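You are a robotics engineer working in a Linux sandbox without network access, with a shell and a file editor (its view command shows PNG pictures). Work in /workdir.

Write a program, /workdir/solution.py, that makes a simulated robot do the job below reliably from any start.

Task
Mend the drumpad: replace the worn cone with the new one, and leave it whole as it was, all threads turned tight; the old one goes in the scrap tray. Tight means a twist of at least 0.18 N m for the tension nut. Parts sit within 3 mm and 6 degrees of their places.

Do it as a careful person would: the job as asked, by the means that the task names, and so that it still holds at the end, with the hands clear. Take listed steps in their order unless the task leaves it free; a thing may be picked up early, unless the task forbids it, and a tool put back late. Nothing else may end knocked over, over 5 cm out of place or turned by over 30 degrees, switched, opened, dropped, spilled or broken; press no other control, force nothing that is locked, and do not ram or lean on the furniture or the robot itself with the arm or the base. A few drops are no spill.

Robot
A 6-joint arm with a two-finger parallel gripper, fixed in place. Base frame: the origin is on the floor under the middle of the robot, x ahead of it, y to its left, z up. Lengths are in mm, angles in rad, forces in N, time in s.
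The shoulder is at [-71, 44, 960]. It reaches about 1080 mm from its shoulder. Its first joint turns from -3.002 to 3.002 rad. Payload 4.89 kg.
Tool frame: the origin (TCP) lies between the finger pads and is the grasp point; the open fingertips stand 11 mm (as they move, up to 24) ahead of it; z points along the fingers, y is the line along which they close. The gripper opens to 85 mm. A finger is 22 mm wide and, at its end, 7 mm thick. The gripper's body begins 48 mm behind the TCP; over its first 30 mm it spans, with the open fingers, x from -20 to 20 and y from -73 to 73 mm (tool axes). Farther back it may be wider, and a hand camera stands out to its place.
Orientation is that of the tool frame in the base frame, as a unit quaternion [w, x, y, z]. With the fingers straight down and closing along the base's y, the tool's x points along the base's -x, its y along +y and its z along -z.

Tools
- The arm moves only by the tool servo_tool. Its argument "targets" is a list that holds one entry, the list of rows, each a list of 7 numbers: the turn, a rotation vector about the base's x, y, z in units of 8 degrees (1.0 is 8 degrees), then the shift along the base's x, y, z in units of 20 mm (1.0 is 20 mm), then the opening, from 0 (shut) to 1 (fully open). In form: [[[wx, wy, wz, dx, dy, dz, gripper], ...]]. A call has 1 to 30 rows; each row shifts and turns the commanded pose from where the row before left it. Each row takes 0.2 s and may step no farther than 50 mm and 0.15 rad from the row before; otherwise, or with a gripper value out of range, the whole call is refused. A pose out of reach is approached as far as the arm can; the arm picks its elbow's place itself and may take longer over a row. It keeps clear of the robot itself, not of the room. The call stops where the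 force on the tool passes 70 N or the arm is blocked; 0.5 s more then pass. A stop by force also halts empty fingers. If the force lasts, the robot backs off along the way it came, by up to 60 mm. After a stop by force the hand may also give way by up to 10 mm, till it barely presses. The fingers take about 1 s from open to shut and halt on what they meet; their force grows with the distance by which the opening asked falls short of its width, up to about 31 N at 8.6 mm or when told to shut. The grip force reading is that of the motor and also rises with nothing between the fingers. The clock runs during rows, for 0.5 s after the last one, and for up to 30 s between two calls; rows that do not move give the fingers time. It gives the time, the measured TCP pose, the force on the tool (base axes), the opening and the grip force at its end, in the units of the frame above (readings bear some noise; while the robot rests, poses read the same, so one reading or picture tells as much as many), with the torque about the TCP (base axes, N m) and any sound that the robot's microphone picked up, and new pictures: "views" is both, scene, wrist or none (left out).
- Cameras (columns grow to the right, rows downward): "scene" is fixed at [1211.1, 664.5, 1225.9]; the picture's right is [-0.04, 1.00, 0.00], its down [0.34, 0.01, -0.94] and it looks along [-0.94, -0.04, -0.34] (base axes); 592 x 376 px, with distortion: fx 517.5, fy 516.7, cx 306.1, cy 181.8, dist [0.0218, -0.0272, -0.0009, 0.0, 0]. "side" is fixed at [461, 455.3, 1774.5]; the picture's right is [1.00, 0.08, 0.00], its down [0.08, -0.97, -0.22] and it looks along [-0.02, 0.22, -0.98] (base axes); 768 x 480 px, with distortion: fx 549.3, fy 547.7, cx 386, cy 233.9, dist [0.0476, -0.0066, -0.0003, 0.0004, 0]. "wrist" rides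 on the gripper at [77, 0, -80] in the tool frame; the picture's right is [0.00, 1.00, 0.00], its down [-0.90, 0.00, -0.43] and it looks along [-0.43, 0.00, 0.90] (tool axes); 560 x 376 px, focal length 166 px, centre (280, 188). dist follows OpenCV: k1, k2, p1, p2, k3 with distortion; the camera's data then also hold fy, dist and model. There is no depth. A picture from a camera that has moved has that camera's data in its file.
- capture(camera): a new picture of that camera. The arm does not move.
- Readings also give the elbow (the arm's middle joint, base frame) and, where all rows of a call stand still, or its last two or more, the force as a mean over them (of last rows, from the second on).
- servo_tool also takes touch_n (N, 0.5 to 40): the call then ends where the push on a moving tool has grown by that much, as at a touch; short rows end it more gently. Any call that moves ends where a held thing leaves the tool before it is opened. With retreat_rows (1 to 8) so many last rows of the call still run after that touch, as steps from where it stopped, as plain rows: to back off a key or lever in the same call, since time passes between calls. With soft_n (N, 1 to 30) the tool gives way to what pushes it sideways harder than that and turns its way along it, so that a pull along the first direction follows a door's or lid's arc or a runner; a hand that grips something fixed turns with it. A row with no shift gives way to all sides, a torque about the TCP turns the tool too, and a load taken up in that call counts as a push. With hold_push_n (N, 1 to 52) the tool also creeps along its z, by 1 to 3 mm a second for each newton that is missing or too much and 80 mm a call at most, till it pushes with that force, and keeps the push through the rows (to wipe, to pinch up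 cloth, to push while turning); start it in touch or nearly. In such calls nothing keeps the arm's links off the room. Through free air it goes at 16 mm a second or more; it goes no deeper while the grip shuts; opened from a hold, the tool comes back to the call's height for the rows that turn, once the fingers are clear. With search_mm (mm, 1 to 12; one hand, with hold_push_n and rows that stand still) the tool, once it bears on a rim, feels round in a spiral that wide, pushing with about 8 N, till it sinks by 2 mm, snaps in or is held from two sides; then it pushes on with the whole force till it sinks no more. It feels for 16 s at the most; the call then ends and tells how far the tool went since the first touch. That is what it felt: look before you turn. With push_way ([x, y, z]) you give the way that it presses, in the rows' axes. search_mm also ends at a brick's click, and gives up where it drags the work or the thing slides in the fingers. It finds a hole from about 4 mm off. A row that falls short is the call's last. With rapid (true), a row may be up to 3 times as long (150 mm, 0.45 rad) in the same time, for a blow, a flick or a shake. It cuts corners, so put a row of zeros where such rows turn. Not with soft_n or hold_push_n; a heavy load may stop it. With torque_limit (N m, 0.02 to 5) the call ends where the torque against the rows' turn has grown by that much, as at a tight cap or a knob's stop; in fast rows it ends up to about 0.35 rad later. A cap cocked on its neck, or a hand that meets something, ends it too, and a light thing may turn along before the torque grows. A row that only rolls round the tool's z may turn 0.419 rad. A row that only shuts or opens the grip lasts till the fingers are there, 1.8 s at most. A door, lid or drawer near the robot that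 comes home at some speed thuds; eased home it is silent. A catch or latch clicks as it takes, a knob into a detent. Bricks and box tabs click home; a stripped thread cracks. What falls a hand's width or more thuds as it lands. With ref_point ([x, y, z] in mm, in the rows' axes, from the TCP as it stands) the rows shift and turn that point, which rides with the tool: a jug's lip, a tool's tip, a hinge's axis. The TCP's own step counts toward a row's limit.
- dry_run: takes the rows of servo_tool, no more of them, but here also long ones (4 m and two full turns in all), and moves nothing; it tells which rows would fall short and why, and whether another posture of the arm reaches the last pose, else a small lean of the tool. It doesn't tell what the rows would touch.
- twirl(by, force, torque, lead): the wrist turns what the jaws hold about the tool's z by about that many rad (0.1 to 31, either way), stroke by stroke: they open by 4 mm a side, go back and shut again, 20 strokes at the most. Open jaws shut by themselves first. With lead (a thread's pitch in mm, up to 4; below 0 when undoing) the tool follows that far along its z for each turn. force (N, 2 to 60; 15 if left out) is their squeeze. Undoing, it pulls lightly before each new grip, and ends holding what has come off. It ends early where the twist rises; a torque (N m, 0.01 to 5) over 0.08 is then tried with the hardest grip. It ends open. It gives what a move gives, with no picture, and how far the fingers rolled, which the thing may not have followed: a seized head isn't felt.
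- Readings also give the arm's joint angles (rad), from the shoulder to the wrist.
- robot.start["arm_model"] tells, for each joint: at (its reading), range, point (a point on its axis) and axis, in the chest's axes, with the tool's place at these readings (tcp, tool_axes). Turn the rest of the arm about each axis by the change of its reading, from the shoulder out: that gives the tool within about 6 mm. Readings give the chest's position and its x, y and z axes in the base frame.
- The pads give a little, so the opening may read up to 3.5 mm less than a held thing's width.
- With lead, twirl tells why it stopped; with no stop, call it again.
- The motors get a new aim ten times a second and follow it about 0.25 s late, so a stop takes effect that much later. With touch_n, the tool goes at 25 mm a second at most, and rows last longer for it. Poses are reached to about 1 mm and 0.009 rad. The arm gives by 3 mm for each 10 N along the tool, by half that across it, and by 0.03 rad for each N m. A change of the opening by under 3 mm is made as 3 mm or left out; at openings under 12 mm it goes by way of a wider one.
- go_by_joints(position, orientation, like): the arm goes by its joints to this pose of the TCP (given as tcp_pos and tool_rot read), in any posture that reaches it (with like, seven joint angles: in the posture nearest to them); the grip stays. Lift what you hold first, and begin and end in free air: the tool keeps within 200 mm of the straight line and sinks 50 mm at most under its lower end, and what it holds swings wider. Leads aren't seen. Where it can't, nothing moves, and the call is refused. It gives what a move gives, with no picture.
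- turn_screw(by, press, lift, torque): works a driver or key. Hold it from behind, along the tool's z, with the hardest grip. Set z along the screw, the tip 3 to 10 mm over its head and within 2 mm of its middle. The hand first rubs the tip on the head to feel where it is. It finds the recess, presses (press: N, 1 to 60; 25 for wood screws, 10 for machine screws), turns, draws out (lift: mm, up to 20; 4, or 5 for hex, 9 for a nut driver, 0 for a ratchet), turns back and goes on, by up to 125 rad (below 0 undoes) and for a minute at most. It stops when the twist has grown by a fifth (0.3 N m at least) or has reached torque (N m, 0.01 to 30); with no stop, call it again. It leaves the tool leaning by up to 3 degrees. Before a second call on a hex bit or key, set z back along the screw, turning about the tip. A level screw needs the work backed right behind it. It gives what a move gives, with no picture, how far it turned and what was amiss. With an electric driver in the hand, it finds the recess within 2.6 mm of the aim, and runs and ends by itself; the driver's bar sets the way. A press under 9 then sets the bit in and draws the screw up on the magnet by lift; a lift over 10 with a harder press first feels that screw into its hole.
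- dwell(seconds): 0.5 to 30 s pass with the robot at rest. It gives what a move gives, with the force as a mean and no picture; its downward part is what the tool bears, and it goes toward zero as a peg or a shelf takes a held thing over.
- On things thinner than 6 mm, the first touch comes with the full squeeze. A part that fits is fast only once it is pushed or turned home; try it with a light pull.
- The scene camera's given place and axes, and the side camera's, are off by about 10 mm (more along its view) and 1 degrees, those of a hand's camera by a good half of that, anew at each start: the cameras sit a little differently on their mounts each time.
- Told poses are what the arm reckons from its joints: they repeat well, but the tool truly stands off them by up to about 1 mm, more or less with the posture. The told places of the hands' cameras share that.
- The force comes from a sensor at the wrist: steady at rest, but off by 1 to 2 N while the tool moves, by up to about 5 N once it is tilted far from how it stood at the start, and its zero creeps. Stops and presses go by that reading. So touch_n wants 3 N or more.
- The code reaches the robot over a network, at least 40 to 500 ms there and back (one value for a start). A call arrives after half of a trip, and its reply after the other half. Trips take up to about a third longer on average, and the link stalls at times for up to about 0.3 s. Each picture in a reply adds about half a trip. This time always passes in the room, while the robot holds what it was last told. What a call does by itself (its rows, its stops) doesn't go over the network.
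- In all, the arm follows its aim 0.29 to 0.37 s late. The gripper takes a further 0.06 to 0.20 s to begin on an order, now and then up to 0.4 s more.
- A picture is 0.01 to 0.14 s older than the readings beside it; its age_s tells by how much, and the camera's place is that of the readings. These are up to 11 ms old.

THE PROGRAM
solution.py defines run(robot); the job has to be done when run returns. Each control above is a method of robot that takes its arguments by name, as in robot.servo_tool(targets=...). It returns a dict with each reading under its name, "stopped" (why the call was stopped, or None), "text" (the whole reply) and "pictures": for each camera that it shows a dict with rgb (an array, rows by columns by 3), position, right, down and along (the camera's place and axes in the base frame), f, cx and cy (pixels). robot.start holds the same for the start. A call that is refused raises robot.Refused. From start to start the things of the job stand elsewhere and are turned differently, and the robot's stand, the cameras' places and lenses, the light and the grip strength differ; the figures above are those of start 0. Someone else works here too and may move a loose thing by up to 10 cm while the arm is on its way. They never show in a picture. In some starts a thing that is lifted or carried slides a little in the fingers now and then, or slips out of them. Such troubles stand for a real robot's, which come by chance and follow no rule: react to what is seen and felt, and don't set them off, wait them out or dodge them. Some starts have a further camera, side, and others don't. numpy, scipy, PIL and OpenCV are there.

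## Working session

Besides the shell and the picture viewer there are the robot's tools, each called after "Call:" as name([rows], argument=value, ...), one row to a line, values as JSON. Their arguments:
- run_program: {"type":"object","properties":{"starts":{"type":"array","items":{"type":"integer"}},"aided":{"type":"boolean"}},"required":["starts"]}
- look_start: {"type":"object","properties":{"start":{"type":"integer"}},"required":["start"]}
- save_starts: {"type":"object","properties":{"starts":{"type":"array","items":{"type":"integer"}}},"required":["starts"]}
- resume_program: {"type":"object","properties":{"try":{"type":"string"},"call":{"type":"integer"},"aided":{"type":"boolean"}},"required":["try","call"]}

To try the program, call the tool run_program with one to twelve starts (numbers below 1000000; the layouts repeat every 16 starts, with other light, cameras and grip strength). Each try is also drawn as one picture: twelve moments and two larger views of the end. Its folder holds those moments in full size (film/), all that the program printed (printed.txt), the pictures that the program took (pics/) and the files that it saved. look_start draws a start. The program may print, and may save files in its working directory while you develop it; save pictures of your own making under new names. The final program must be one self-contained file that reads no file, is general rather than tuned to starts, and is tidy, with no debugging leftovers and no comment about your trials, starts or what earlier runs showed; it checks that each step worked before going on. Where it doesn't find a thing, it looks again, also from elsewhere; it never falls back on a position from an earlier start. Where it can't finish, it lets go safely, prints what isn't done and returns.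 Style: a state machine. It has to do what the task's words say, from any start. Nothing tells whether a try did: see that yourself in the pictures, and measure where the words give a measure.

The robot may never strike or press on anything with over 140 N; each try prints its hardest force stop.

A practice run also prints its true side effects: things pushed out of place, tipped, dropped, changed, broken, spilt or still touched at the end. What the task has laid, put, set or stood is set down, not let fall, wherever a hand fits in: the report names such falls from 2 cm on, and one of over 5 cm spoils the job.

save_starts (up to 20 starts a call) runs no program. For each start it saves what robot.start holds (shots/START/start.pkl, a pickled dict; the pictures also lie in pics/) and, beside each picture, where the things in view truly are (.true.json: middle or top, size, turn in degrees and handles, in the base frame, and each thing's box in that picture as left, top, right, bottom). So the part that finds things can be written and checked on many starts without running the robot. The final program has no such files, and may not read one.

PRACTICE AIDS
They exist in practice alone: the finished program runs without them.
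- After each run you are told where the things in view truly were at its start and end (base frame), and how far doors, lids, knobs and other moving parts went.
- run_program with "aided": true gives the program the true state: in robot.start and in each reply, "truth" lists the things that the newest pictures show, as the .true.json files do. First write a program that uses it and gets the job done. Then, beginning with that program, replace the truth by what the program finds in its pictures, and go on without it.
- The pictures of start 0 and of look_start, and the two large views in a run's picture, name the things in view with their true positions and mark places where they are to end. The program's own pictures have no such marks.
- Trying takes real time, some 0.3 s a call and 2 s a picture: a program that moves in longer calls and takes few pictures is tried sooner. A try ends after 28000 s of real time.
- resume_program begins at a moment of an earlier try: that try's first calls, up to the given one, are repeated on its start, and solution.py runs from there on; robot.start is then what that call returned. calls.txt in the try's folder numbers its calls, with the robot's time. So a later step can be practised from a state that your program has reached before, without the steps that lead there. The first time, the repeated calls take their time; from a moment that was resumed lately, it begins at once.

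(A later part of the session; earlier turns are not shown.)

Call:
run_program(starts=[0,1,2,3,4,6,7,8,9,10,11,13], aided=true)

```text
start 0: the program ran to its end; ended at 24 s after 8 calls; force stops 0; side effects: none; picture: runs/009_start0/film.png
truly, at the start (base frame, mm): new cone middle [273.0, 581.0, 758.0], turned 146.0 degrees; mesh head middle [436.0, 717.0, 800.0], turned 45.0 degrees; drum hoop middle [428.0, 725.0, 806.0], turned 45.0 degrees; tension nut middle [365.0, 788.0, 817.0], turned 45.0 degrees; tension nut middle [410.0, 620.0, 817.0], turned 45.0 degrees; tension nut middle [532.0, 743.0, 817.0], turned 45.0 degrees; scrap tray top [411.0, 542.0, 744.0], turned 21.0 degrees; scrap tray middle [411.0, 542.0, 755.0], turned 21.0 degrees
truly, at the end (base frame, mm): new cone middle [273.0, 581.0, 758.0], turned 146.0 degrees; mesh head middle [436.0, 717.0, 800.0], turned 45.0 degrees; drum hoop middle [428.0, 725.0, 806.0], turned 45.0 degrees; tension nut middle [365.0, 788.0, 817.0], turned 45.0 degrees; tension nut middle [410.0, 620.0, 817.0], turned 45.0 degrees; tension nut middle [532.0, 743.0, 817.0], turned 45.0 degrees; scrap tray top [411.0, 542.0, 744.0], turned 21.0 degrees; scrap tray middle [411.0, 542.0, 755.0], turned 21.0 degrees; leaflet middle [252.0, 911.0, 873.0], turned 49.0 degrees
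standoff [ 269.  398. 1100.] 373 0.0
    3.8 [ 268.3  398.3 1099.7] -0.002
over [ 394.  637. 1040.] 130 -0.02
    6.7 [ 394.2  637.2 1039.5] -0.021
cal [417. 733. 930.] 81 -1.47
    10.1 [417.  733.3 930. ] -1.466
cal [451. 737. 900.] 71 0.0
    13.5 [451.6 736.4 899.7] 0.005
cal [457. 703. 930.] 89 1.47
    16.9 [457.  703.3 930. ] 1.47
cal [460. 722. 870.] 86 0.68
    19.3 [460.4 722.8 869.7] 0.682
wide [ 485.  668. 1000.] 81 -1.52
    23.7 [486.3 668.4 999.5] -1.525

start 1: the program ran to its end; ended at 25 s after 8 calls; force stops 0; side effects: none; picture: runs/009_start1/film.png
truly, at the start (base frame, mm): new cone middle [805.0, 383.0, 758.0], turned 97.0 degrees; mesh head middle [865.0, 299.0, 800.0], turned 0.0 degrees; drum hoop middle [865.0, 310.0, 806.0], turned 0.0 degrees; tension nut middle [865.0, 399.0, 817.0], turned 0.0 degrees; tension nut middle [778.0, 249.0, 817.0], turned 0.0 degrees; tension nut middle [952.0, 249.0, 817.0], turned 0.0 degrees; scrap tray top [707.0, 295.0, 744.0], turned -95.0 degrees
truly, at the end (base frame, mm): new cone middle [805.0, 383.0, 758.0], turned 97.0 degrees; mesh head middle [865.0, 299.0, 800.0], turned 0.0 degrees; drum hoop middle [865.0, 310.0, 806.0], turned 0.0 degrees; tension nut middle [865.0, 399.0, 817.0], turned 0.0 degrees; tension nut middle [778.0, 249.0, 817.0], turned 0.0 degrees; tension nut middle [952.0, 249.0, 817.0], turned 0.0 degrees; scrap tray top [707.0, 295.0, 744.0], turned -95.0 degrees; scrap tray middle [707.0, 295.0, 755.0], turned -95.0 degrees; leaflet middle [906.0, 562.0, 873.0], turned 1.0 degrees
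standoff [ 482.  157. 1100.] 373 0.0
    4.1 [ 482.   157.1 1099.9] 0.005
over [ 781.  268. 1040.] 85 -0.02
    7.4 [ 781.1  267.9 1039.8] -0.019
cal [862. 324. 930.] 34 -1.47
    10.8 [862.1 323.8 930.3] -1.47
cal [890. 304. 900.] 23 0.0
    14.3 [889.7 303.7 900.8] -0.002
cal [872. 275. 930.] 41 1.47
    17.7 [872.6 275.4 930.7] 1.471
cal [887. 287. 870.] 37 0.68
    20.1 [887.3 287.8 870.5] 0.677
wide [ 865.  229. 1000.] 38 -1.45
    24.3 [ 865.   229.3 1000.9] -1.457

start 2: the program ran to its end; ended at 23 s after 8 calls; force stops 0; side effects: none; picture: runs/009_start2/film.png
truly, at the start (base frame, mm): new cone middle [531.0, 594.0, 758.0], turned -108.0 degrees; mesh head middle [400.0, 682.0, 800.0], turned 45.0 degrees; drum hoop middle [392.0, 690.0, 806.0], turned 45.0 degrees; tension nut middle [329.0, 752.0, 817.0], turned 45.0 degrees; tension nut middle [374.0, 585.0, 817.0], turned 45.0 degrees; tension nut middle [497.0, 708.0, 817.0], turned 45.0 degrees; scrap tray top [297.0, 586.0, 744.0], turned -55.0 degrees; scrap tray middle [297.0, 586.0, 755.0], turned -55.0 degrees
truly, at the end (base frame, mm): new cone middle [531.0, 594.0, 758.0], turned -108.0 degrees; mesh head middle [400.0, 682.0, 800.0], turned 45.0 degrees; drum hoop middle [392.0, 690.0, 806.0], turned 45.0 degrees; tension nut middle [329.0, 752.0, 817.0], turned 45.0 degrees; tension nut middle [374.0, 585.0, 817.0], turned 45.0 degrees; tension nut middle [497.0, 708.0, 817.0], turned 45.0 degrees; scrap tray top [297.0, 586.0, 744.0], turned -55.0 degrees; scrap tray middle [297.0, 586.0, 755.0], turned -55.0 degrees; leaflet middle [195.0, 833.0, 873.0], turned 45.0 degrees
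standoff [ 261.  403. 1100.] 374 0.0
    3.9 [ 261.   402.  1099.5] -0.007
over [ 360.  601. 1040.] 172 -0.02
    6.4 [ 359.4  601.1 1040.1] -0.021
cal [381. 698. 930.] 127 -1.47
    9.8 [379.9 698.3 930.2] -1.463
cal [415. 702. 900.] 118 0.0
    13.0 [415.1 701.5 900.3] -0.002
cal [421. 669. 930.] 135 1.47
    16.4 [421.2 668.3 930.2] 1.47
cal [424. 688. 870.] 133 0.68
    18.7 [423.9 688.1 870.2] 0.677
wide [ 449.  633. 1000.] 126 -1.52
    23.0 [ 449.2  631.5 1000.3] -1.524

start 3: the program crashed; ended at 5 s after 2 calls; force stops 0; side effects: none; picture: runs/009_start3/film.png
truly, at the start (base frame, mm): new cone middle [182.0, 789.0, 758.0], turned 122.0 degrees; mesh head middle [365.0, 788.0, 800.0], turned 45.0 degrees; drum hoop middle [357.0, 796.0, 806.0], turned 45.0 degrees; tension nut middle [294.0, 858.0, 817.0], turned 45.0 degrees; tension nut middle [339.0, 691.0, 817.0], turned 45.0 degrees; tension nut middle [461.0, 814.0, 817.0], turned 45.0 degrees; scrap tray top [276.0, 625.0, 744.0], turned 171.0 degrees
truly, at the end (base frame, mm): new cone middle [182.0, 789.0, 758.0], turned 122.0 degrees; mesh head middle [365.0, 788.0, 800.0], turned 45.0 degrees; drum hoop middle [357.0, 796.0, 806.0], turned 45.0 degrees; tension nut middle [294.0, 858.0, 817.0], turned 45.0 degrees; tension nut middle [339.0, 691.0, 817.0], turned 45.0 degrees; tension nut middle [461.0, 814.0, 817.0], turned 45.0 degrees; scrap tray top [276.0, 625.0, 744.0], turned 171.0 degrees; scrap tray middle [276.0, 625.0, 755.0], turned 171.0 degrees
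standoff [ 223.  420. 1100.] 374 0.0
Traceback (most recent call last):
  File "solution.py", line 205, in run
    shot('standoff',at(p,1100),leaning(a.homeward(p),0.25))
    ~~~~^^^^^^^^^^^^^^^^^^^^^^^^^^^^^^^^^^^^^^^^^^^^^^^^^^^
  File "solution.py", line 200, in shot
    a.move(p,R,views='wrist',**k); print('   ',a.reply['clock'],a.place,a.wrist)
    ~~~~~~^^^^^^^^^^^^^^^^^^^^^^^
  File "solution.py", line 171, in move
    raise Trouble("a move ended early: %s" % (self.stopped or "out of reach"))
<run_path>.Trouble: a move ended early: out of reach

start 4: the program ran to its end; ended at 26 s after 8 calls; force stops 0; side effects: none; picture: runs/009_start4/film.png
truly, at the start (base frame, mm): new cone middle [94.0, 673.0, 758.0], turned 68.0 degrees; mesh head middle [330.0, 752.0, 800.0], turned 45.0 degrees; drum hoop middle [322.0, 760.0, 806.0], turned 45.0 degrees; tension nut middle [259.0, 823.0, 817.0], turned 45.0 degrees; tension nut middle [304.0, 656.0, 817.0], turned 45.0 degrees; tension nut middle [426.0, 778.0, 817.0], turned 45.0 degrees; scrap tray top [231.0, 645.0, 744.0], turned 12.0 degrees
truly, at the end (base frame, mm): new cone middle [94.0, 673.0, 758.0], turned 68.0 degrees; mesh head middle [330.0, 752.0, 800.0], turned 45.0 degrees; drum hoop middle [322.0, 760.0, 806.0], turned 45.0 degrees; tension nut middle [259.0, 823.0, 817.0], turned 45.0 degrees; tension nut middle [304.0, 656.0, 817.0], turned 45.0 degrees; tension nut middle [426.0, 778.0, 817.0], turned 45.0 degrees; scrap tray top [231.0, 645.0, 744.0], turned 12.0 degrees; scrap tray middle [231.0, 645.0, 755.0], turned 12.0 degrees; leaflet middle [118.0, 922.0, 873.0], turned 44.0 degrees
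standoff [ 212.  423. 1100.] 373 0.0
    4.7 [ 212.   423.8 1100.5] -0.003
over [ 300.  667. 1040.] 139 -0.02
    7.8 [ 299.5  668.  1040.1] -0.019
cal [309. 766. 930.] 91 -1.47
    11.4 [309.3 765.4 930.2] -1.471
cal [342. 774. 900.] 81 0.0
    15.0 [342.7 773.5 900.7] -0.003
cal [353. 741. 930.] 99 1.47
    18.5 [352.2 741.5 929.9] 1.475
cal [353. 761. 870.] 96 0.68
    21.2 [353.1 760.9 870.1] 0.686
wide [ 379.  703. 1000.] 99 -1.39
    25.5 [ 378.9  702.2 1001.1] -1.391

start 6: the program ran to its end; ended at 23 s after 8 calls; force stops 0; side effects: none; picture: runs/009_start6/film.png
truly, at the start (base frame, mm): new cone middle [113.0, 553.0, 758.0], turned 103.0 degrees; mesh head middle [294.0, 717.0, 800.0], turned 45.0 degrees; drum hoop middle [286.0, 725.0, 806.0], turned 45.0 degrees; tension nut middle [223.0, 788.0, 817.0], turned 45.0 degrees; tension nut middle [268.0, 620.0, 817.0], turned 45.0 degrees; tension nut middle [391.0, 743.0, 817.0], turned 45.0 degrees; scrap tray top [263.0, 534.0, 744.0], turned -53.0 degrees; scrap tray middle [263.0, 534.0, 755.0], turned -53.0 degrees
truly, at the end (base frame, mm): new cone middle [113.0, 553.0, 758.0], turned 103.0 degrees; mesh head middle [294.0, 717.0, 800.0], turned 45.0 degrees; drum hoop middle [286.0, 725.0, 806.0], turned 45.0 degrees; tension nut middle [223.0, 788.0, 817.0], turned 45.0 degrees; tension nut middle [268.0, 620.0, 817.0], turned 45.0 degrees; tension nut middle [391.0, 743.0, 817.0], turned 45.0 degrees; scrap tray top [263.0, 534.0, 744.0], turned -53.0 degrees; scrap tray middle [263.0, 534.0, 755.0], turned -53.0 degrees; leaflet middle [112.0, 882.0, 873.0], turned 42.0 degrees
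standoff [ 200.  428. 1100.] 374 0.0
    4.0 [ 199.3  427.3 1099.7] -0.003
over [ 266.  631. 1040.] 179 -0.02
    6.5 [ 265.7  631.3 1039.3] -0.026
cal [273. 730. 930.] 135 -1.47
    9.8 [272.4 730.  929.7] -1.464
cal [306. 739. 900.] 126 0.0
    13.1 [305.  739.1 899.8] -0.002
cal [317. 707. 930.] 143 1.47
    16.4 [316.2 707.1 929.6] 1.473
cal [317. 726. 870.] 141 0.68
    18.6 [316.7 726.3 869.8] 0.679
wide [ 343.  668. 1000.] 143 -1.37
    22.7 [344.2 667.8 999.8] -1.375

start 7: the program ran to its end; ended at 22 s after 8 calls; force stops 0; side effects: none; picture: runs/009_start7/film.png
truly, at the start (base frame, mm): new cone middle [242.0, 654.0, 758.0], turned 168.0 degrees; mesh head middle [365.0, 788.0, 800.0], turned 45.0 degrees; drum hoop middle [357.0, 796.0, 806.0], turned 45.0 degrees; tension nut middle [294.0, 858.0, 817.0], turned 45.0 degrees; tension nut middle [339.0, 691.0, 817.0], turned 45.0 degrees; tension nut middle [461.0, 814.0, 817.0], turned 45.0 degrees; scrap tray top [372.0, 638.0, 744.0], turned -51.0 degrees
truly, at the end (base frame, mm): new cone middle [242.0, 654.0, 758.0], turned 168.0 degrees; mesh head middle [365.0, 788.0, 800.0], turned 45.0 degrees; drum hoop middle [357.0, 796.0, 806.0], turned 45.0 degrees; tension nut middle [294.0, 858.0, 817.0], turned 45.0 degrees; tension nut middle [339.0, 691.0, 817.0], turned 45.0 degrees; tension nut middle [461.0, 814.0, 817.0], turned 45.0 degrees; scrap tray top [372.0, 638.0, 744.0], turned -51.0 degrees; scrap tray middle [372.0, 638.0, 755.0], turned -51.0 degrees; leaflet middle [183.0, 932.0, 873.0], turned 46.0 degrees
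standoff [ 222.  420. 1100.] 373 0.0
    3.8 [ 222.7  419.2 1099.9] -0.005
over [ 333.  704. 1040.] 98 -0.02
    6.5 [ 331.8  703.2 1039.7] -0.017
cal [344. 802. 930.] 47 -1.47
    9.6 [344.1 801.5 929.8] -1.47
cal [378. 810. 900.] 36 0.0
    12.7 [376.8 809.4 899.8] 0.003
cal [387. 777. 930.] 55 1.47
    15.8 [386.6 776.1 929.8] 1.471
cal [389. 796. 870.] 51 0.68
    18.0 [388.3 795.5 869.7] 0.681
wide [ 414.  739. 1000.] 55 -1.4
    21.9 [ 413.8  739.4 1000.5] -1.398

start 8: the program ran to its end; ended at 21 s after 8 calls; force stops 0; side effects: none; picture: runs/009_start8/film.png
truly, at the start (base frame, mm): new cone middle [296.0, 629.0, 758.0], turned 159.0 degrees; mesh head middle [436.0, 646.0, 800.0], turned 45.0 degrees; drum hoop middle [428.0, 654.0, 806.0], turned 45.0 degrees; tension nut middle [365.0, 717.0, 817.0], turned 45.0 degrees; tension nut middle [410.0, 550.0, 817.0], turned 45.0 degrees; tension nut middle [532.0, 672.0, 817.0], turned 45.0 degrees; scrap tray top [404.0, 473.0, 744.0], turned -104.0 degrees; scrap tray middle [404.0, 473.0, 755.0], turned -104.0 degrees; leaflet middle [221.0, 794.0, 873.0], turned 44.0 degrees
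truly, at the end (base frame, mm): new cone middle [296.0, 629.0, 758.0], turned 159.0 degrees; mesh head middle [436.0, 646.0, 800.0], turned 45.0 degrees; drum hoop middle [428.0, 654.0, 806.0], turned 45.0 degrees; tension nut middle [365.0, 717.0, 817.0], turned 45.0 degrees; tension nut middle [410.0, 550.0, 817.0], turned 45.0 degrees; tension nut middle [532.0, 672.0, 817.0], turned 45.0 degrees; scrap tray top [404.0, 473.0, 744.0], turned -104.0 degrees; scrap tray middle [404.0, 473.0, 755.0], turned -104.0 degrees; leaflet middle [221.0, 794.0, 873.0], turned 44.0 degrees
standoff [ 286.  389. 1100.] 373 0.0
    3.4 [ 285.8  388.8 1099.9] 0.0
over [ 391.  568. 1040.] 185 -0.03
    5.7 [ 390.1  569.  1039.5] -0.021
cal [418. 664. 930.] 141 -1.47
    8.8 [418.1 662.9 929.5] -1.468
cal [452. 665. 900.] 132 0.0
    12.0 [451.9 665.2 899.8] 0.009
cal [456. 631. 930.] 149 1.47
    15.1 [456.  631.  929.4] 1.468
cal [461. 650. 870.] 148 0.68
    17.2 [461.3 650.4 869.5] 0.679
wide [ 485.  597. 1000.] 135 -1.59
    21.4 [485.  595.8 999.4] -1.59

start 9: the program ran to its end; ended at 26 s after 8 calls; force stops 0; side effects: none; picture: runs/009_start9/film.png
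truly, at the start (base frame, mm): new cone middle [245.0, 582.0, 758.0], turned -89.0 degrees; mesh head middle [436.0, 717.0, 800.0], turned 45.0 degrees; drum hoop middle [428.0, 725.0, 806.0], turned 45.0 degrees; tension nut middle [365.0, 788.0, 817.0], turned 45.0 degrees; tension nut middle [410.0, 620.0, 817.0], turned 45.0 degrees; tension nut middle [532.0, 743.0, 817.0], turned 45.0 degrees; scrap tray top [374.0, 481.0, 744.0], turned 40.0 degrees; scrap tray middle [374.0, 481.0, 755.0], turned 40.0 degrees
truly, at the end (base frame, mm): new cone middle [245.0, 582.0, 758.0], turned -89.0 degrees; mesh head middle [436.0, 717.0, 800.0], turned 45.0 degrees; drum hoop middle [428.0, 725.0, 806.0], turned 45.0 degrees; tension nut middle [365.0, 788.0, 817.0], turned 45.0 degrees; tension nut middle [410.0, 620.0, 817.0], turned 45.0 degrees; tension nut middle [532.0, 743.0, 817.0], turned 45.0 degrees; scrap tray top [374.0, 481.0, 744.0], turned 40.0 degrees; scrap tray middle [374.0, 481.0, 755.0], turned 40.0 degrees; leaflet middle [199.0, 861.0, 873.0], turned 40.0 degrees
standoff [ 269.  399. 1100.] 373 0.0
    4.0 [ 269.4  398.2 1099.7] 0.002
over [ 394.  637. 1040.] 130 -0.02
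    7.1 [ 393.6  637.5 1039.6] -0.021
cal [417. 733. 930.] 81 -1.47
    10.8 [416.6 732.9 929.5] -1.47
cal [451. 737. 900.] 71 0.0
    14.5 [450.9 736.  899.8] -0.003
cal [457. 703. 930.] 89 1.47
    18.2 [456.7 703.3 929.9] 1.468
cal [460. 722. 870.] 86 0.68
    20.9 [460.3 722.8 869.6] 0.684
wide [ 485.  668. 1000.] 81 -1.52
    25.6 [485.6 667.8 999.3] -1.524

start 10: the program ran to its end; ended at 24 s after 8 calls; force stops 0; side effects: none; picture: runs/009_start10/film.png
truly, at the start (base frame, mm): new cone middle [483.0, 805.0, 758.0], turned 89.0 degrees; mesh head middle [330.0, 823.0, 800.0], turned 45.0 degrees; drum hoop middle [322.0, 831.0, 806.0], turned 45.0 degrees; tension nut middle [259.0, 894.0, 817.0], turned 45.0 degrees; tension nut middle [304.0, 726.0, 817.0], turned 45.0 degrees; tension nut middle [426.0, 849.0, 817.0], turned 45.0 degrees; scrap tray top [266.0, 615.0, 744.0], turned 26.0 degrees
truly, at the end (base frame, mm): new cone middle [483.0, 805.0, 758.0], turned 89.0 degrees; mesh head middle [330.0, 823.0, 800.0], turned 45.0 degrees; drum hoop middle [322.0, 831.0, 806.0], turned 45.0 degrees; tension nut middle [259.0, 894.0, 817.0], turned 45.0 degrees; tension nut middle [304.0, 726.0, 817.0], turned 45.0 degrees; tension nut middle [426.0, 849.0, 817.0], turned 45.0 degrees; scrap tray top [266.0, 615.0, 744.0], turned 26.0 degrees; scrap tray middle [266.0, 615.0, 755.0], turned 26.0 degrees; leaflet middle [185.0, 1013.0, 873.0], turned 44.0 degrees
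standoff [ 200.  428. 1100.] 373 0.0
    3.9 [ 200.3  427.6 1099.5] 0.003
over [ 302.  737. 1040.] 78 -0.02
    7.0 [ 302.8  737.2 1039.2] -0.017
cal [309. 836. 930.] 26 -1.47
    10.4 [309.1 835.7 929.7] -1.471
cal [341. 845. 900.] 15 0.0
    13.8 [342.5 846.1 900. ] -0.002
cal [353. 813. 930.] 34 1.47
    17.2 [353.3 814.3 929.6] 1.473
cal [353. 833. 870.] 30 0.68
    19.6 [353.3 834.2 869.2] 0.679
wide [ 379.  774. 1000.] 38 -1.34
    23.6 [ 379.8  773.4 1000. ] -1.339

start 11: the program ran to its end; ended at 23 s after 8 calls; force stops 0; side effects: none; picture: runs/009_start11/film.png
truly, at the start (base frame, mm): new cone middle [183.0, 721.0, 758.0], turned -37.0 degrees; mesh head middle [294.0, 717.0, 800.0], turned 45.0 degrees; drum hoop middle [286.0, 725.0, 806.0], turned 45.0 degrees; tension nut middle [223.0, 788.0, 817.0], turned 45.0 degrees; tension nut middle [268.0, 620.0, 817.0], turned 45.0 degrees; tension nut middle [391.0, 743.0, 817.0], turned 45.0 degrees; scrap tray top [182.0, 571.0, 744.0], turned -146.0 degrees; scrap tray middle [182.0, 571.0, 755.0], turned -146.0 degrees; leaflet middle [58.0, 836.0, 873.0], turned 46.0 degrees
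truly, at the end (base frame, mm): new cone middle [183.0, 721.0, 758.0], turned -37.0 degrees; mesh head middle [294.0, 717.0, 800.0], turned 45.0 degrees; drum hoop middle [286.0, 725.0, 806.0], turned 45.0 degrees; tension nut middle [223.0, 788.0, 817.0], turned 45.0 degrees; tension nut middle [268.0, 620.0, 817.0], turned 45.0 degrees; tension nut middle [391.0, 743.0, 817.0], turned 45.0 degrees; scrap tray top [182.0, 571.0, 744.0], turned -146.0 degrees; scrap tray middle [182.0, 571.0, 755.0], turned -146.0 degrees; leaflet middle [58.0, 836.0, 873.0], turned 46.0 degrees
standoff [ 200.  428. 1100.] 373 0.0
    4.0 [ 199.8  428.1 1099.6] -0.002
over [ 266.  631. 1040.] 179 -0.02
    6.5 [ 266.5  631.5 1040. ] -0.028
cal [273. 730. 930.] 134 -1.47
    9.9 [272.9 730.7 929.9] -1.464
cal [306. 739. 900.] 126 0.0
    13.2 [306.1 739.4 900.2] 0.005
cal [317. 707. 930.] 143 1.47
    16.5 [316.9 707.7 930.3] 1.468
cal [317. 726. 870.] 141 0.68
    18.9 [317.7 726.4 870.2] 0.674
wide [ 343.  668. 1000.] 143 -1.37
    23.0 [ 343.6  668.2 1000.3] -1.368

start 13: the program ran to its end; ended at 23 s after 8 calls; force stops 0; side effects: none; picture: runs/009_start13/film.png
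truly, at the start (base frame, mm): new cone middle [428.0, 538.0, 758.0], turned 43.0 degrees; mesh head middle [400.0, 682.0, 800.0], turned 45.0 degrees; drum hoop middle [392.0, 690.0, 806.0], turned 45.0 degrees; tension nut middle [330.0, 752.0, 817.0], turned 45.0 degrees; tension nut middle [374.0, 585.0, 817.0], turned 45.0 degrees; tension nut middle [497.0, 708.0, 817.0], turned 45.0 degrees; scrap tray top [267.0, 567.0, 744.0], turned 63.0 degrees; scrap tray middle [267.0, 567.0, 755.0], turned 63.0 degrees; leaflet middle [185.0, 784.0, 873.0], turned 45.0 degrees
truly, at the end (base frame, mm): new cone middle [428.0, 538.0, 758.0], turned 43.0 degrees; mesh head middle [400.0, 682.0, 800.0], turned 45.0 degrees; drum hoop middle [392.0, 690.0, 806.0], turned 45.0 degrees; tension nut middle [330.0, 752.0, 817.0], turned 45.0 degrees; tension nut middle [374.0, 585.0, 817.0], turned 45.0 degrees; tension nut middle [497.0, 708.0, 817.0], turned 45.0 degrees; scrap tray top [267.0, 567.0, 744.0], turned 63.0 degrees; scrap tray middle [267.0, 567.0, 755.0], turned 63.0 degrees; leaflet middle [185.0, 784.0, 873.0], turned 45.0 degrees
standoff [ 261.  403. 1100.] 373 0.0
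    3.8 [ 260.5  402.6 1099.9] 0.002
over [ 360.  601. 1040.] 172 -0.02
    6.2 [ 359.7  602.  1039.6] -0.023
cal [381. 698. 930.] 127 -1.47
    9.5 [381.2 698.5 929.5] -1.47
cal [415. 702. 900.] 118 0.0
    12.9 [415.4 701.7 899.9] 0.002
cal [421. 669. 930.] 135 1.47
    16.2 [420.8 668.7 929.9] 1.468
cal [424. 688. 870.] 133 0.68
    18.6 [423.9 687.9 869.6] 0.675
wide [ 449.  633. 1000.] 126 -1.52
    22.8 [450.4 632.2 999.2] -1.517
```

```bash
cd /workdir; ls runs
```

```text
002_start5
003_start5
004_start5
005_start5
006_start5
007_start5
008_start5
009_start0
009_start1
009_start10
009_start11
009_start13
009_start2
009_start3
009_start4
009_start6
009_start7
009_start8
009_start9
```

```bash
cd /workdir; ls; ls runs | tail -30; cat src/a_head.py src/b_geom.py src/c_arm.py; cat dev/collect.py
```

```text
dev
overview.py
pics
runs
shots
solution.py
src
start0
v
002_start5
003_start5
004_start5
005_start5
006_start5
007_start5
008_start5
009_start0
009_start1
009_start10
009_start11
009_start13
009_start2
009_start3
009_start4
009_start6
009_start7
009_start8
009_start9
"""Mends a mesh drumpad: takes it apart, swaps the worn cone for the new one and builds it up again.

Lengths are in mm and angles in rad. Heights of the parts count from the table top.
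"""
import cv2
import numpy as np
from scipy import ndimage
from scipy.optimize import least_squares
from scipy.spatial.transform import Rotation

UP = np.array([0.0, 0.0, 1.0])
TAU = 2 * np.pi


# ---------------------------------------------------------------- geometry

def wrap(angle, period=TAU):
    return (angle + period / 2) % period - period / 2


def unit(angle):
    """The level unit vector (or vectors) of a bearing."""
    return np.stack([np.cos(angle), np.sin(angle)], -1)


def bearing(vector):
    return np.arctan2(vector[..., 1], vector[..., 0])


def length(vector):
    return np.linalg.norm(vector, axis=-1)


def at(xy, z):
    """Points in space from level places and heights."""
    xy = np.asarray(xy, float)[..., :2]
    return np.concatenate([xy, np.broadcast_to(z, xy.shape[:-1])[..., None]], -1)


def turn(vector):
    return Rotation.from_rotvec(vector).as_matrix()


def turn_between(start, end):
    return Rotation.from_matrix(end @ start.T).as_rotvec()


def attitude(heading, tilt=(0.0, 0.0, 0.0)):
    """Tool axes with the fingers down and the camera toward a heading, then tilted by a rotation vector."""
    return turn(tilt) @ turn(UP * heading) @ np.diag([1.0, -1.0, -1.0])


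def leaning(heading, lean):
    """Tool axes with the fingers leaning away from the camera's side, their pads still upright."""
    return attitude(heading, at(unit(heading + np.pi / 2), 0.0) * lean)


def split(axes):
    """The heading and the tilt of tool axes."""
    normal = np.cross(-UP, axes[:, 2])
    tilt = normal * np.arctan2(length(normal), -axes[2, 2]) / max(length(normal), 1e-9)
    return bearing((turn(-tilt) @ axes)[:, 0]), tilt


# ---------------------------------------------------------------- the arm

class Trouble(Exception):
    """A step did not work."""


class Arm:
    """Moves the tool to absolute poses and keeps track of the pose that the robot aims at."""

    WRIST_LIMIT = 2.95

    def __init__(self, robot):
        self.robot = robot
        self.read(robot.start)
        self.aim, self.aim_axes = self.place.copy(), self.axes.copy()
        self.opening = min(self.width, 85.0)
        model = robot.start["arm_model"]
        joints = np.array(model["point"]) + robot.start["chest position"]
        across = np.array(model["axis"][1])
        self.base, self.shoulder_z = joints[0, :2], joints[1, 2]
        self.span = length(np.cross(joints[3] - joints[1], across)) + length(np.cross(joints[4] - joints[3], across))
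        self.side_step = abs((joints[5] - joints[0]) @ across)
        self.wrist_step = abs((joints[6] - joints[5]) @ model["axis"][5])
        self.hand_length = abs((np.array(model["tcp"]) - model["point"][5]) @ model["axis"][6])

    def read(self, reply):
        w, x, y, z = reply["tool_rot"]
        self.reply = reply
        self.place = np.array(reply["tcp_pos"], float)
        self.axes = Rotation.from_quat([x, y, z, w]).as_matrix()
        self.force = np.array(reply.get("mean force", reply["wrist_force"]), float)
        self.twist = float(np.array(reply["wrist_torque"]) @ -UP)
        self.width = reply["width"]
        self.squeeze = reply["finger_force"]
        self.wrist = reply["joint angles"][-1]
        self.stopped = reply["stopped"]

    def plane(self, place, axes):
        """The bearing of the arm's plane at a pose, and how much reach is left there."""
        wrist = place - self.hand_length * axes[:, 2]
        offset = wrist[:2] - self.base
        radius = max(length(offset), self.side_step + 1.0)
        swing = bearing(offset) - np.arcsin(self.side_step / radius)
        slope = np.arctan2(axes[:2, 2] @ unit(swing), -axes[2, 2])
        inner = np.array([offset @ unit(swing), wrist[2] - self.shoulder_z]) - self.wrist_step * unit(slope)
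        return swing, self.span - length(inner)

    def reach_left(self, place, axes):
        return self.plane(place, axes)[1]

    def homeward(self, xy):
        """The heading at which the last joint stands in the middle of its range."""
        return self.plane(at(xy, self.shoulder_z), attitude(0.0))[0] + np.pi

    def wrist_for(self, place, axes):
        return wrap(self.plane(place, axes)[0] + np.pi - split(axes)[0])

    def row(self, shift=(0.0, 0.0, 0.0), spin=(0.0, 0.0, 0.0)):
        return [*(np.asarray(spin) / np.radians(8.0)), *(np.asarray(shift) / 20.0), self.opening / 85.0]

    def send(self, rows, **options):
        """Runs rows and says whether all of them ran."""
        views = options.pop("views", None)
        for first in range(0, len(rows), 30):
            part = [[float(value) for value in row] for row in rows[first:first + 30]]
            if views and first + 30 >= len(rows):
                options["views"] = views
            self.read(self.robot.servo_tool(targets=[part], **options))
            for row in np.array(part):
                self.aim = self.aim + row[3:6] * 20.0
                self.aim_axes = turn(row[:3] * np.radians(8.0)) @ self.aim_axes
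            if self.stopped or length(self.place - self.aim) > 12 or length(turn_between(self.axes, self.aim_axes)) > 0.1:
                self.aim, self.aim_axes = self.place.copy(), self.axes.copy()
                return False
        return True

    def rows_through(self, poses):
        rows, place, axes = [], self.aim, self.aim_axes
        for next_place, next_axes in poses:
            rows.append(self.row(next_place - place, turn_between(axes, next_axes)))
            place, axes = next_place, next_axes
        return rows

    def line(self, place, axes, step):
        """Poses along a straight line, turning the way that the last joint allows."""
        heading, tilt = split(self.aim_axes)
        goal_heading, goal_tilt = split(axes)
        swing = wrap(self.plane(place, axes)[0] - self.plane(self.aim, self.aim_axes)[0])
        about = swing - (self.wrist_for(place, axes) - self.wrist)
        sweep = about + wrap(goal_heading - heading - about)
        count = int(np.ceil(max(length(place - self.aim) / step, (abs(sweep) + length(goal_tilt - tilt)) / 0.14, 1) - 1e-6))
        return [(self.aim + (place - self.aim) * t, attitude(heading + sweep * t, tilt + (goal_tilt - tilt) * t))
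                for t in np.arange(1, count + 1) / count]

    def trust_reading(self):
        """Pulls the aim toward the measured pose; right only while the tool touches nothing."""
        miss, twist = self.place - self.aim, turn_between(self.aim_axes, self.axes)
        self.aim = self.aim + miss * np.where(np.abs(miss) > 1.2, 0.9, 0.4)
        self.aim_axes = turn(twist * np.where(np.abs(twist) > 0.012, 0.9, 0.3)) @ self.aim_axes

    def move(self, place, axes=None, opening=None, step=35.0, **options):
        """A straight move through free air."""
        axes = self.aim_axes if axes is None else axes
        self.opening = self.opening if opening is None else opening
        rows = self.rows_through(self.line(np.asarray(place, float), axes, step))
        if not self.send(rows + [self.row()] * ("views" in options), **options):
            raise Trouble("a move ended early: %s" % (self.stopped or "out of reach"))
        self.trust_reading()

    def settle(self, place, axes=None, tolerance=0.5, **options):
        """A move that is repeated until the measured pose agrees."""
        axes = self.aim_axes if axes is None else axes
        for _ in range(4):
            self.move(place, axes, **options)
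            if length(self.place[:2] - place[:2]) < tolerance and length(turn_between(self.axes, axes)) < 0.009:
                break

    def feel(self, place, force=4.0, step=1.5):
        """A slow straight move; says whether it ended at a touch."""
        return not self.send(self.rows_through(self.line(np.asarray(place, float), self.aim_axes, step)), touch_n=force)

    def grip(self, opening):
        self.opening = opening
        self.send([self.row()])

    def picture(self):
        return self.robot.capture(camera="wrist")["pictures"]["wrist"]

import pickle
def run(robot):
    a=Arm(robot)
    h=[t for t in robot.start['truth'] if t['name']=='mesh head'][0]; c=np.array(h['centre'][:2]); yaw=np.radians(h['yaw'])
    out=[]
    def shot(tag,p,R,**k):
        print(tag,np.round(p),round(a.reach_left(p,R)),round(a.wrist_for(p,R),2))
        a.move(p,R,views='wrist',**k); print('   ',a.reply['clock'],a.place,a.wrist)
        out.append((tag,a.reply['pictures']['wrist'],a.place,a.axes,a.reply['truth']))
    a.move(at(a.place,max(1080,a.place[2])))
    out_dir=unit(bearing(c-a.base))
    p=a.base+out_dir*450
    shot('standoff',at(p,1100),leaning(a.homeward(p),0.25))
    hw=a.homeward(c)
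    p=c-out_dir*90
    shot('over',at(p,1040),leaning(hw,0.0))
    for d,z in ((1.5,930),(0,900),(-1.5,930),(-0.7,870)):
        shot('cal',at(c-25*unit(hw+d),z),attitude(hw+d))
    front=yaw-np.pi/2
    p=c+unit(front)*70
    shot('wide',at(p,1000),attitude(front))
    pickle.dump(out,open('views.pkl','wb'))
```

```bash
cd /workdir; cat dev/lib.py; cat dev/mont.py; ls runs/009_start0 runs/009_start0/pics; cat shots/0/pics/*scene*.true.json | head -150
```

```text
import numpy as np, cv2, pickle
from scipy.spatial.transform import Rotation as Rot
np.set_printoptions(suppress=True,precision=3,linewidth=200)
def quat_R(q): return Rot.from_quat([q[1],q[2],q[3],q[0]]).as_matrix()
def Rz(a): return Rot.from_rotvec([0,0,a]).as_matrix()
def down(psi, lean=0.0, lean_dir=0.0):
    R=Rz(psi)@np.diag([1.,-1,-1])
    ax=np.array([np.sin(lean_dir),-np.cos(lean_dir),0])
    return Rot.from_rotvec(ax*lean).as_matrix()@R
class Arm:
    def __init__(s,robot):
        s.r=robot; s.take(robot.start); s.g=min(1,s.last['width']/85); s.sync()
    def sync(s): s.p=s.mp.copy(); s.R=s.mR.copy()
    def take(s,o):
        s.last=o; s.mp=np.array(o['tcp_pos'],float); s.mR=quat_R(o['tool_rot']); s.q=o['joint angles']; s.F=np.array(o['wrist_force']); s.T=np.array(o['wrist_torque']); return o
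    def show(s,tag):
        o=s.last
        print(tag,'t',o['clock'],'p',o['tcp_pos'],'e',np.round(s.mp-s.p,1),np.round(1000*Rot.from_matrix(s.mR@s.R.T).as_rotvec()),'F',o['wrist_force'],'T',o['wrist_torque'],'w',o['width'],o['finger_force'],'q6',o['joint angles'][-1],(o['stopped'] or '')[:70], o.get('sound',''))
    def rows(s,p=None,R=None,g=None,step=30,astep=0.14,still=0,n=None):
        p=s.p if p is None else np.array(p,float); R=s.R if R is None else R
        if g is not None: s.g=g
        d=p-s.p; w=Rot.from_matrix(R@s.R.T).as_rotvec()
        n=n or max(1,int(np.ceil(max(np.linalg.norm(d)/step,np.linalg.norm(w)/astep))))
        return [list(w/n/np.radians(8))+list(d/n/20)+[s.g]]*n+[[0]*6+[s.g]]*still
    def send(s,rows,**k):
        rows=[[float(v) for v in r] for r in rows]
        while len(rows)>30:
            o=s.send(rows[:30],**{a:b for a,b in k.items() if a!='views'}); rows=rows[30:]
            if o['stopped']: return o
        o=s.take(s.r.servo_tool(targets=[rows],**k))
        for r in rows:
            s.p=s.p+np.array(r[3:6])*20; s.R=Rot.from_rotvec(np.array(r[:3])*np.radians(8)).as_matrix()@s.R
        if o['stopped']:
            d=np.array(rows[0][3:6]); w=np.array(rows[0][:3])
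            if np.linalg.norm(w)>0.01:
                w=w/np.linalg.norm(w); s.R=Rot.from_rotvec(w*(w@Rot.from_matrix(s.mR@s.R.T).as_rotvec())).as_matrix()@s.R
            if np.linalg.norm(d)>0:
                d=d/np.linalg.norm(d); s.p=s.p+d*(d@(s.mp-s.p))
        if np.linalg.norm(s.mp-s.p)>8: print('RESYNC',s.mp-s.p,o['text'][-300:]); s.sync()
        return o
    def move(s,p=None,R=None,g=None,step=30,astep=0.14,still=0,n=None,**k):
        return s.send(s.rows(p,R,g,step,astep,still,n),**k)
    def go(s,p,R=None,tol=0.5,tries=4,**k):
        p=np.array(p,float); R=s.R.copy() if R is None else R
        v=k.pop('views',None)
        s.move(p,R,**k)
        for i in range(tries):
            e=s.mp-p; w=Rot.from_matrix(s.mR@R.T).as_rotvec()
            if np.linalg.norm(e[:2])<tol and abs(e[2])<2*tol and np.linalg.norm(w)<0.007: break
            s.p=s.p+0.8*e; s.R=Rot.from_rotvec(0.7*w).as_matrix()@s.R
            s.move(p,R)
        if v: return s.grip(s.g,views=v)
        return s.last
    def grip(s,g,still=1,**k):
        s.g=g; return s.send([[0]*6+[g]]*still,**k)
    def roll(s,by,rate=0.41,dz=0,**k):
        n=int(np.ceil(abs(by)/rate)); z=s.R[:,2]
        return s.send([list(z*by/n/np.radians(8))+[0,0,dz/n/20,s.g]]*n,**k)
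    def snap(s,cam='wrist'):
        return s.r.capture(camera=cam)
def things(o,name): return [t for t in o['truth'] if t['name']==name]
def tr(o,name): return [(t['centre'],t['yaw'],t['tilt']) for t in o['truth'] if t['name']==name and 'centre' in t]
import sys, cv2, numpy as np, glob
# usage: mont.py out cols scale files...
out,cols,sc=sys.argv[1],int(sys.argv[2]),float(sys.argv[3])
ims=[]
for f in sys.argv[4:]:
    crop=None
    if '@' in f: f,c=f.split('@'); crop=[int(v) for v in c.split(',')]
    im=cv2.imread(f)
    if crop: im=im[crop[1]:crop[3],crop[0]:crop[2]]
    im=cv2.resize(im,None,fx=sc,fy=sc,interpolation=cv2.INTER_CUBIC if sc>1 else cv2.INTER_AREA)
    cv2.putText(im,'/'.join(f.split('/')[-3::2])[:-4],(3,12),0,0.42,(0,255,0),1)
    ims.append(im)
h=max(i.shape[0] for i in ims); w=max(i.shape[1] for i in ims)
ims=[cv2.copyMakeBorder(i,0,h-i.shape[0],0,w-i.shape[1],0) for i in ims]
while len(ims)%cols: ims.append(np.zeros_like(ims[0]))
cv2.imwrite(out,np.vstack([np.hstack(ims[i:i+cols]) for i in range(0,len(ims),cols)]))
runs/009_start0:
calls.txt
film
film.png
pics
printed.txt
solution.py
views.pkl

runs/009_start0/pics:
000_scene.json
000_scene.png
000_side.json
000_side.png
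000_wrist.json
000_wrist.png
002_wrist.json
002_wrist.png
003_wrist.json
003_wrist.png
005_wrist.json
005_wrist.png
006_wrist.json
006_wrist.png
008_wrist.json
008_wrist.png
009_wrist.json
009_wrist.png
011_wrist.json
011_wrist.png
{"time_s": 0.0, "things": [{"name": "new cone", "centre": [273.0, 581.0, 758.0], "size": [35.0, 35.0, 36.0], "yaw": 146.0, "tilt": 0, "foot_top_z": [740.0, 775.0], "box": [275, 236, 292, 256]}, {"name": "mesh head", "centre": [436.0, 717.0, 800.0], "size": [171.0, 171.0, 17.0], "yaw": 45.0, "tilt": 0, "foot_top_z": [792.0, 809.0], "box": [306, 240, 403, 296]}, {"name": "drum hoop", "centre": [428.0, 725.0, 806.0], "size": [192.0, 196.0, 20.0], "yaw": 45.0, "tilt": 0, "foot_top_z": [796.0, 816.0], "box": [294, 235, 407, 302]}, {"name": "tension nut", "centre": [365.0, 788.0, 817.0], "size": [26.0, 26.0, 35.0], "yaw": 45.0, "tilt": 0, "foot_top_z": [800.0, 835.0], "box": [385, 227, 400, 246]}, {"name": "tension nut", "centre": [410.0, 620.0, 817.0], "size": [26.0, 26.0, 35.0], "yaw": 45.0, "tilt": 0, "foot_top_z": [800.0, 835.0], "box": [292, 236, 307, 259]}, {"name": "tension nut", "centre": [532.0, 743.0, 817.0], "size": [26.0, 26.0, 35.0], "yaw": 45.0, "tilt": 0, "foot_top_z": [800.0, 835.0], "box": [368, 272, 385, 299]}, {"name": "scrap tray", "top": [411.0, 542.0, 744.0], "size": [94.0, 94.0], "yaw": 21.0}, {"name": "scrap tray", "centre": [411.0, 542.0, 755.0], "size": [100.0, 100.0, 30.0], "yaw": 21.0, "tilt": 0, "foot_top_z": [740.0, 770.0], "box": [224, 256, 289, 304]}]}
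```

```bash
cd /workdir; python dev/mont.py v/a.png 3 1.0 runs/009_start0/pics/000_scene.png runs/009_start0/pics/000_side.png runs/009_start0/pics/*_wrist.png; cat runs/009_start3/printed.txt; cat runs/009_start3/calls.txt; cat runs/009_start0/printed.txt
```

```text
standoff [ 223.  420. 1100.] 374 0.0
Traceback (most recent call last):
  File "solution.py", line 205, in run
    shot('standoff',at(p,1100),leaning(a.homeward(p),0.25))
    ~~~~^^^^^^^^^^^^^^^^^^^^^^^^^^^^^^^^^^^^^^^^^^^^^^^^^^^
  File "solution.py", line 200, in shot
    a.move(p,R,views='wrist',**k); print('   ',a.reply['clock'],a.place,a.wrist)
    ~~~~~~^^^^^^^^^^^^^^^^^^^^^^^
  File "solution.py", line 171, in move
    raise Trouble("a move ended early: %s" % (self.stopped or "out of reach"))
<run_path>.Trouble: a move ended early: out of reach
1 1.1 s servo_tool
2 4.0 s servo_tool
standoff [ 269.  398. 1100.] 373 0.0
    3.8 [ 268.3  398.3 1099.7] -0.002
over [ 394.  637. 1040.] 130 -0.02
    6.7 [ 394.2  637.2 1039.5] -0.021
cal [417. 733. 930.] 81 -1.47
    10.1 [417.  733.3 930. ] -1.466
cal [451. 737. 900.] 71 0.0
    13.5 [451.6 736.4 899.7] 0.005
cal [457. 703. 930.] 89 1.47
    16.9 [457.  703.3 930. ] 1.47
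cal [460. 722. 870.] 86 0.68
    19.3 [460.4 722.8 869.7] 0.682
wide [ 485.  668. 1000.] 81 -1.52
    23.7 [486.3 668.4 999.5] -1.525
```

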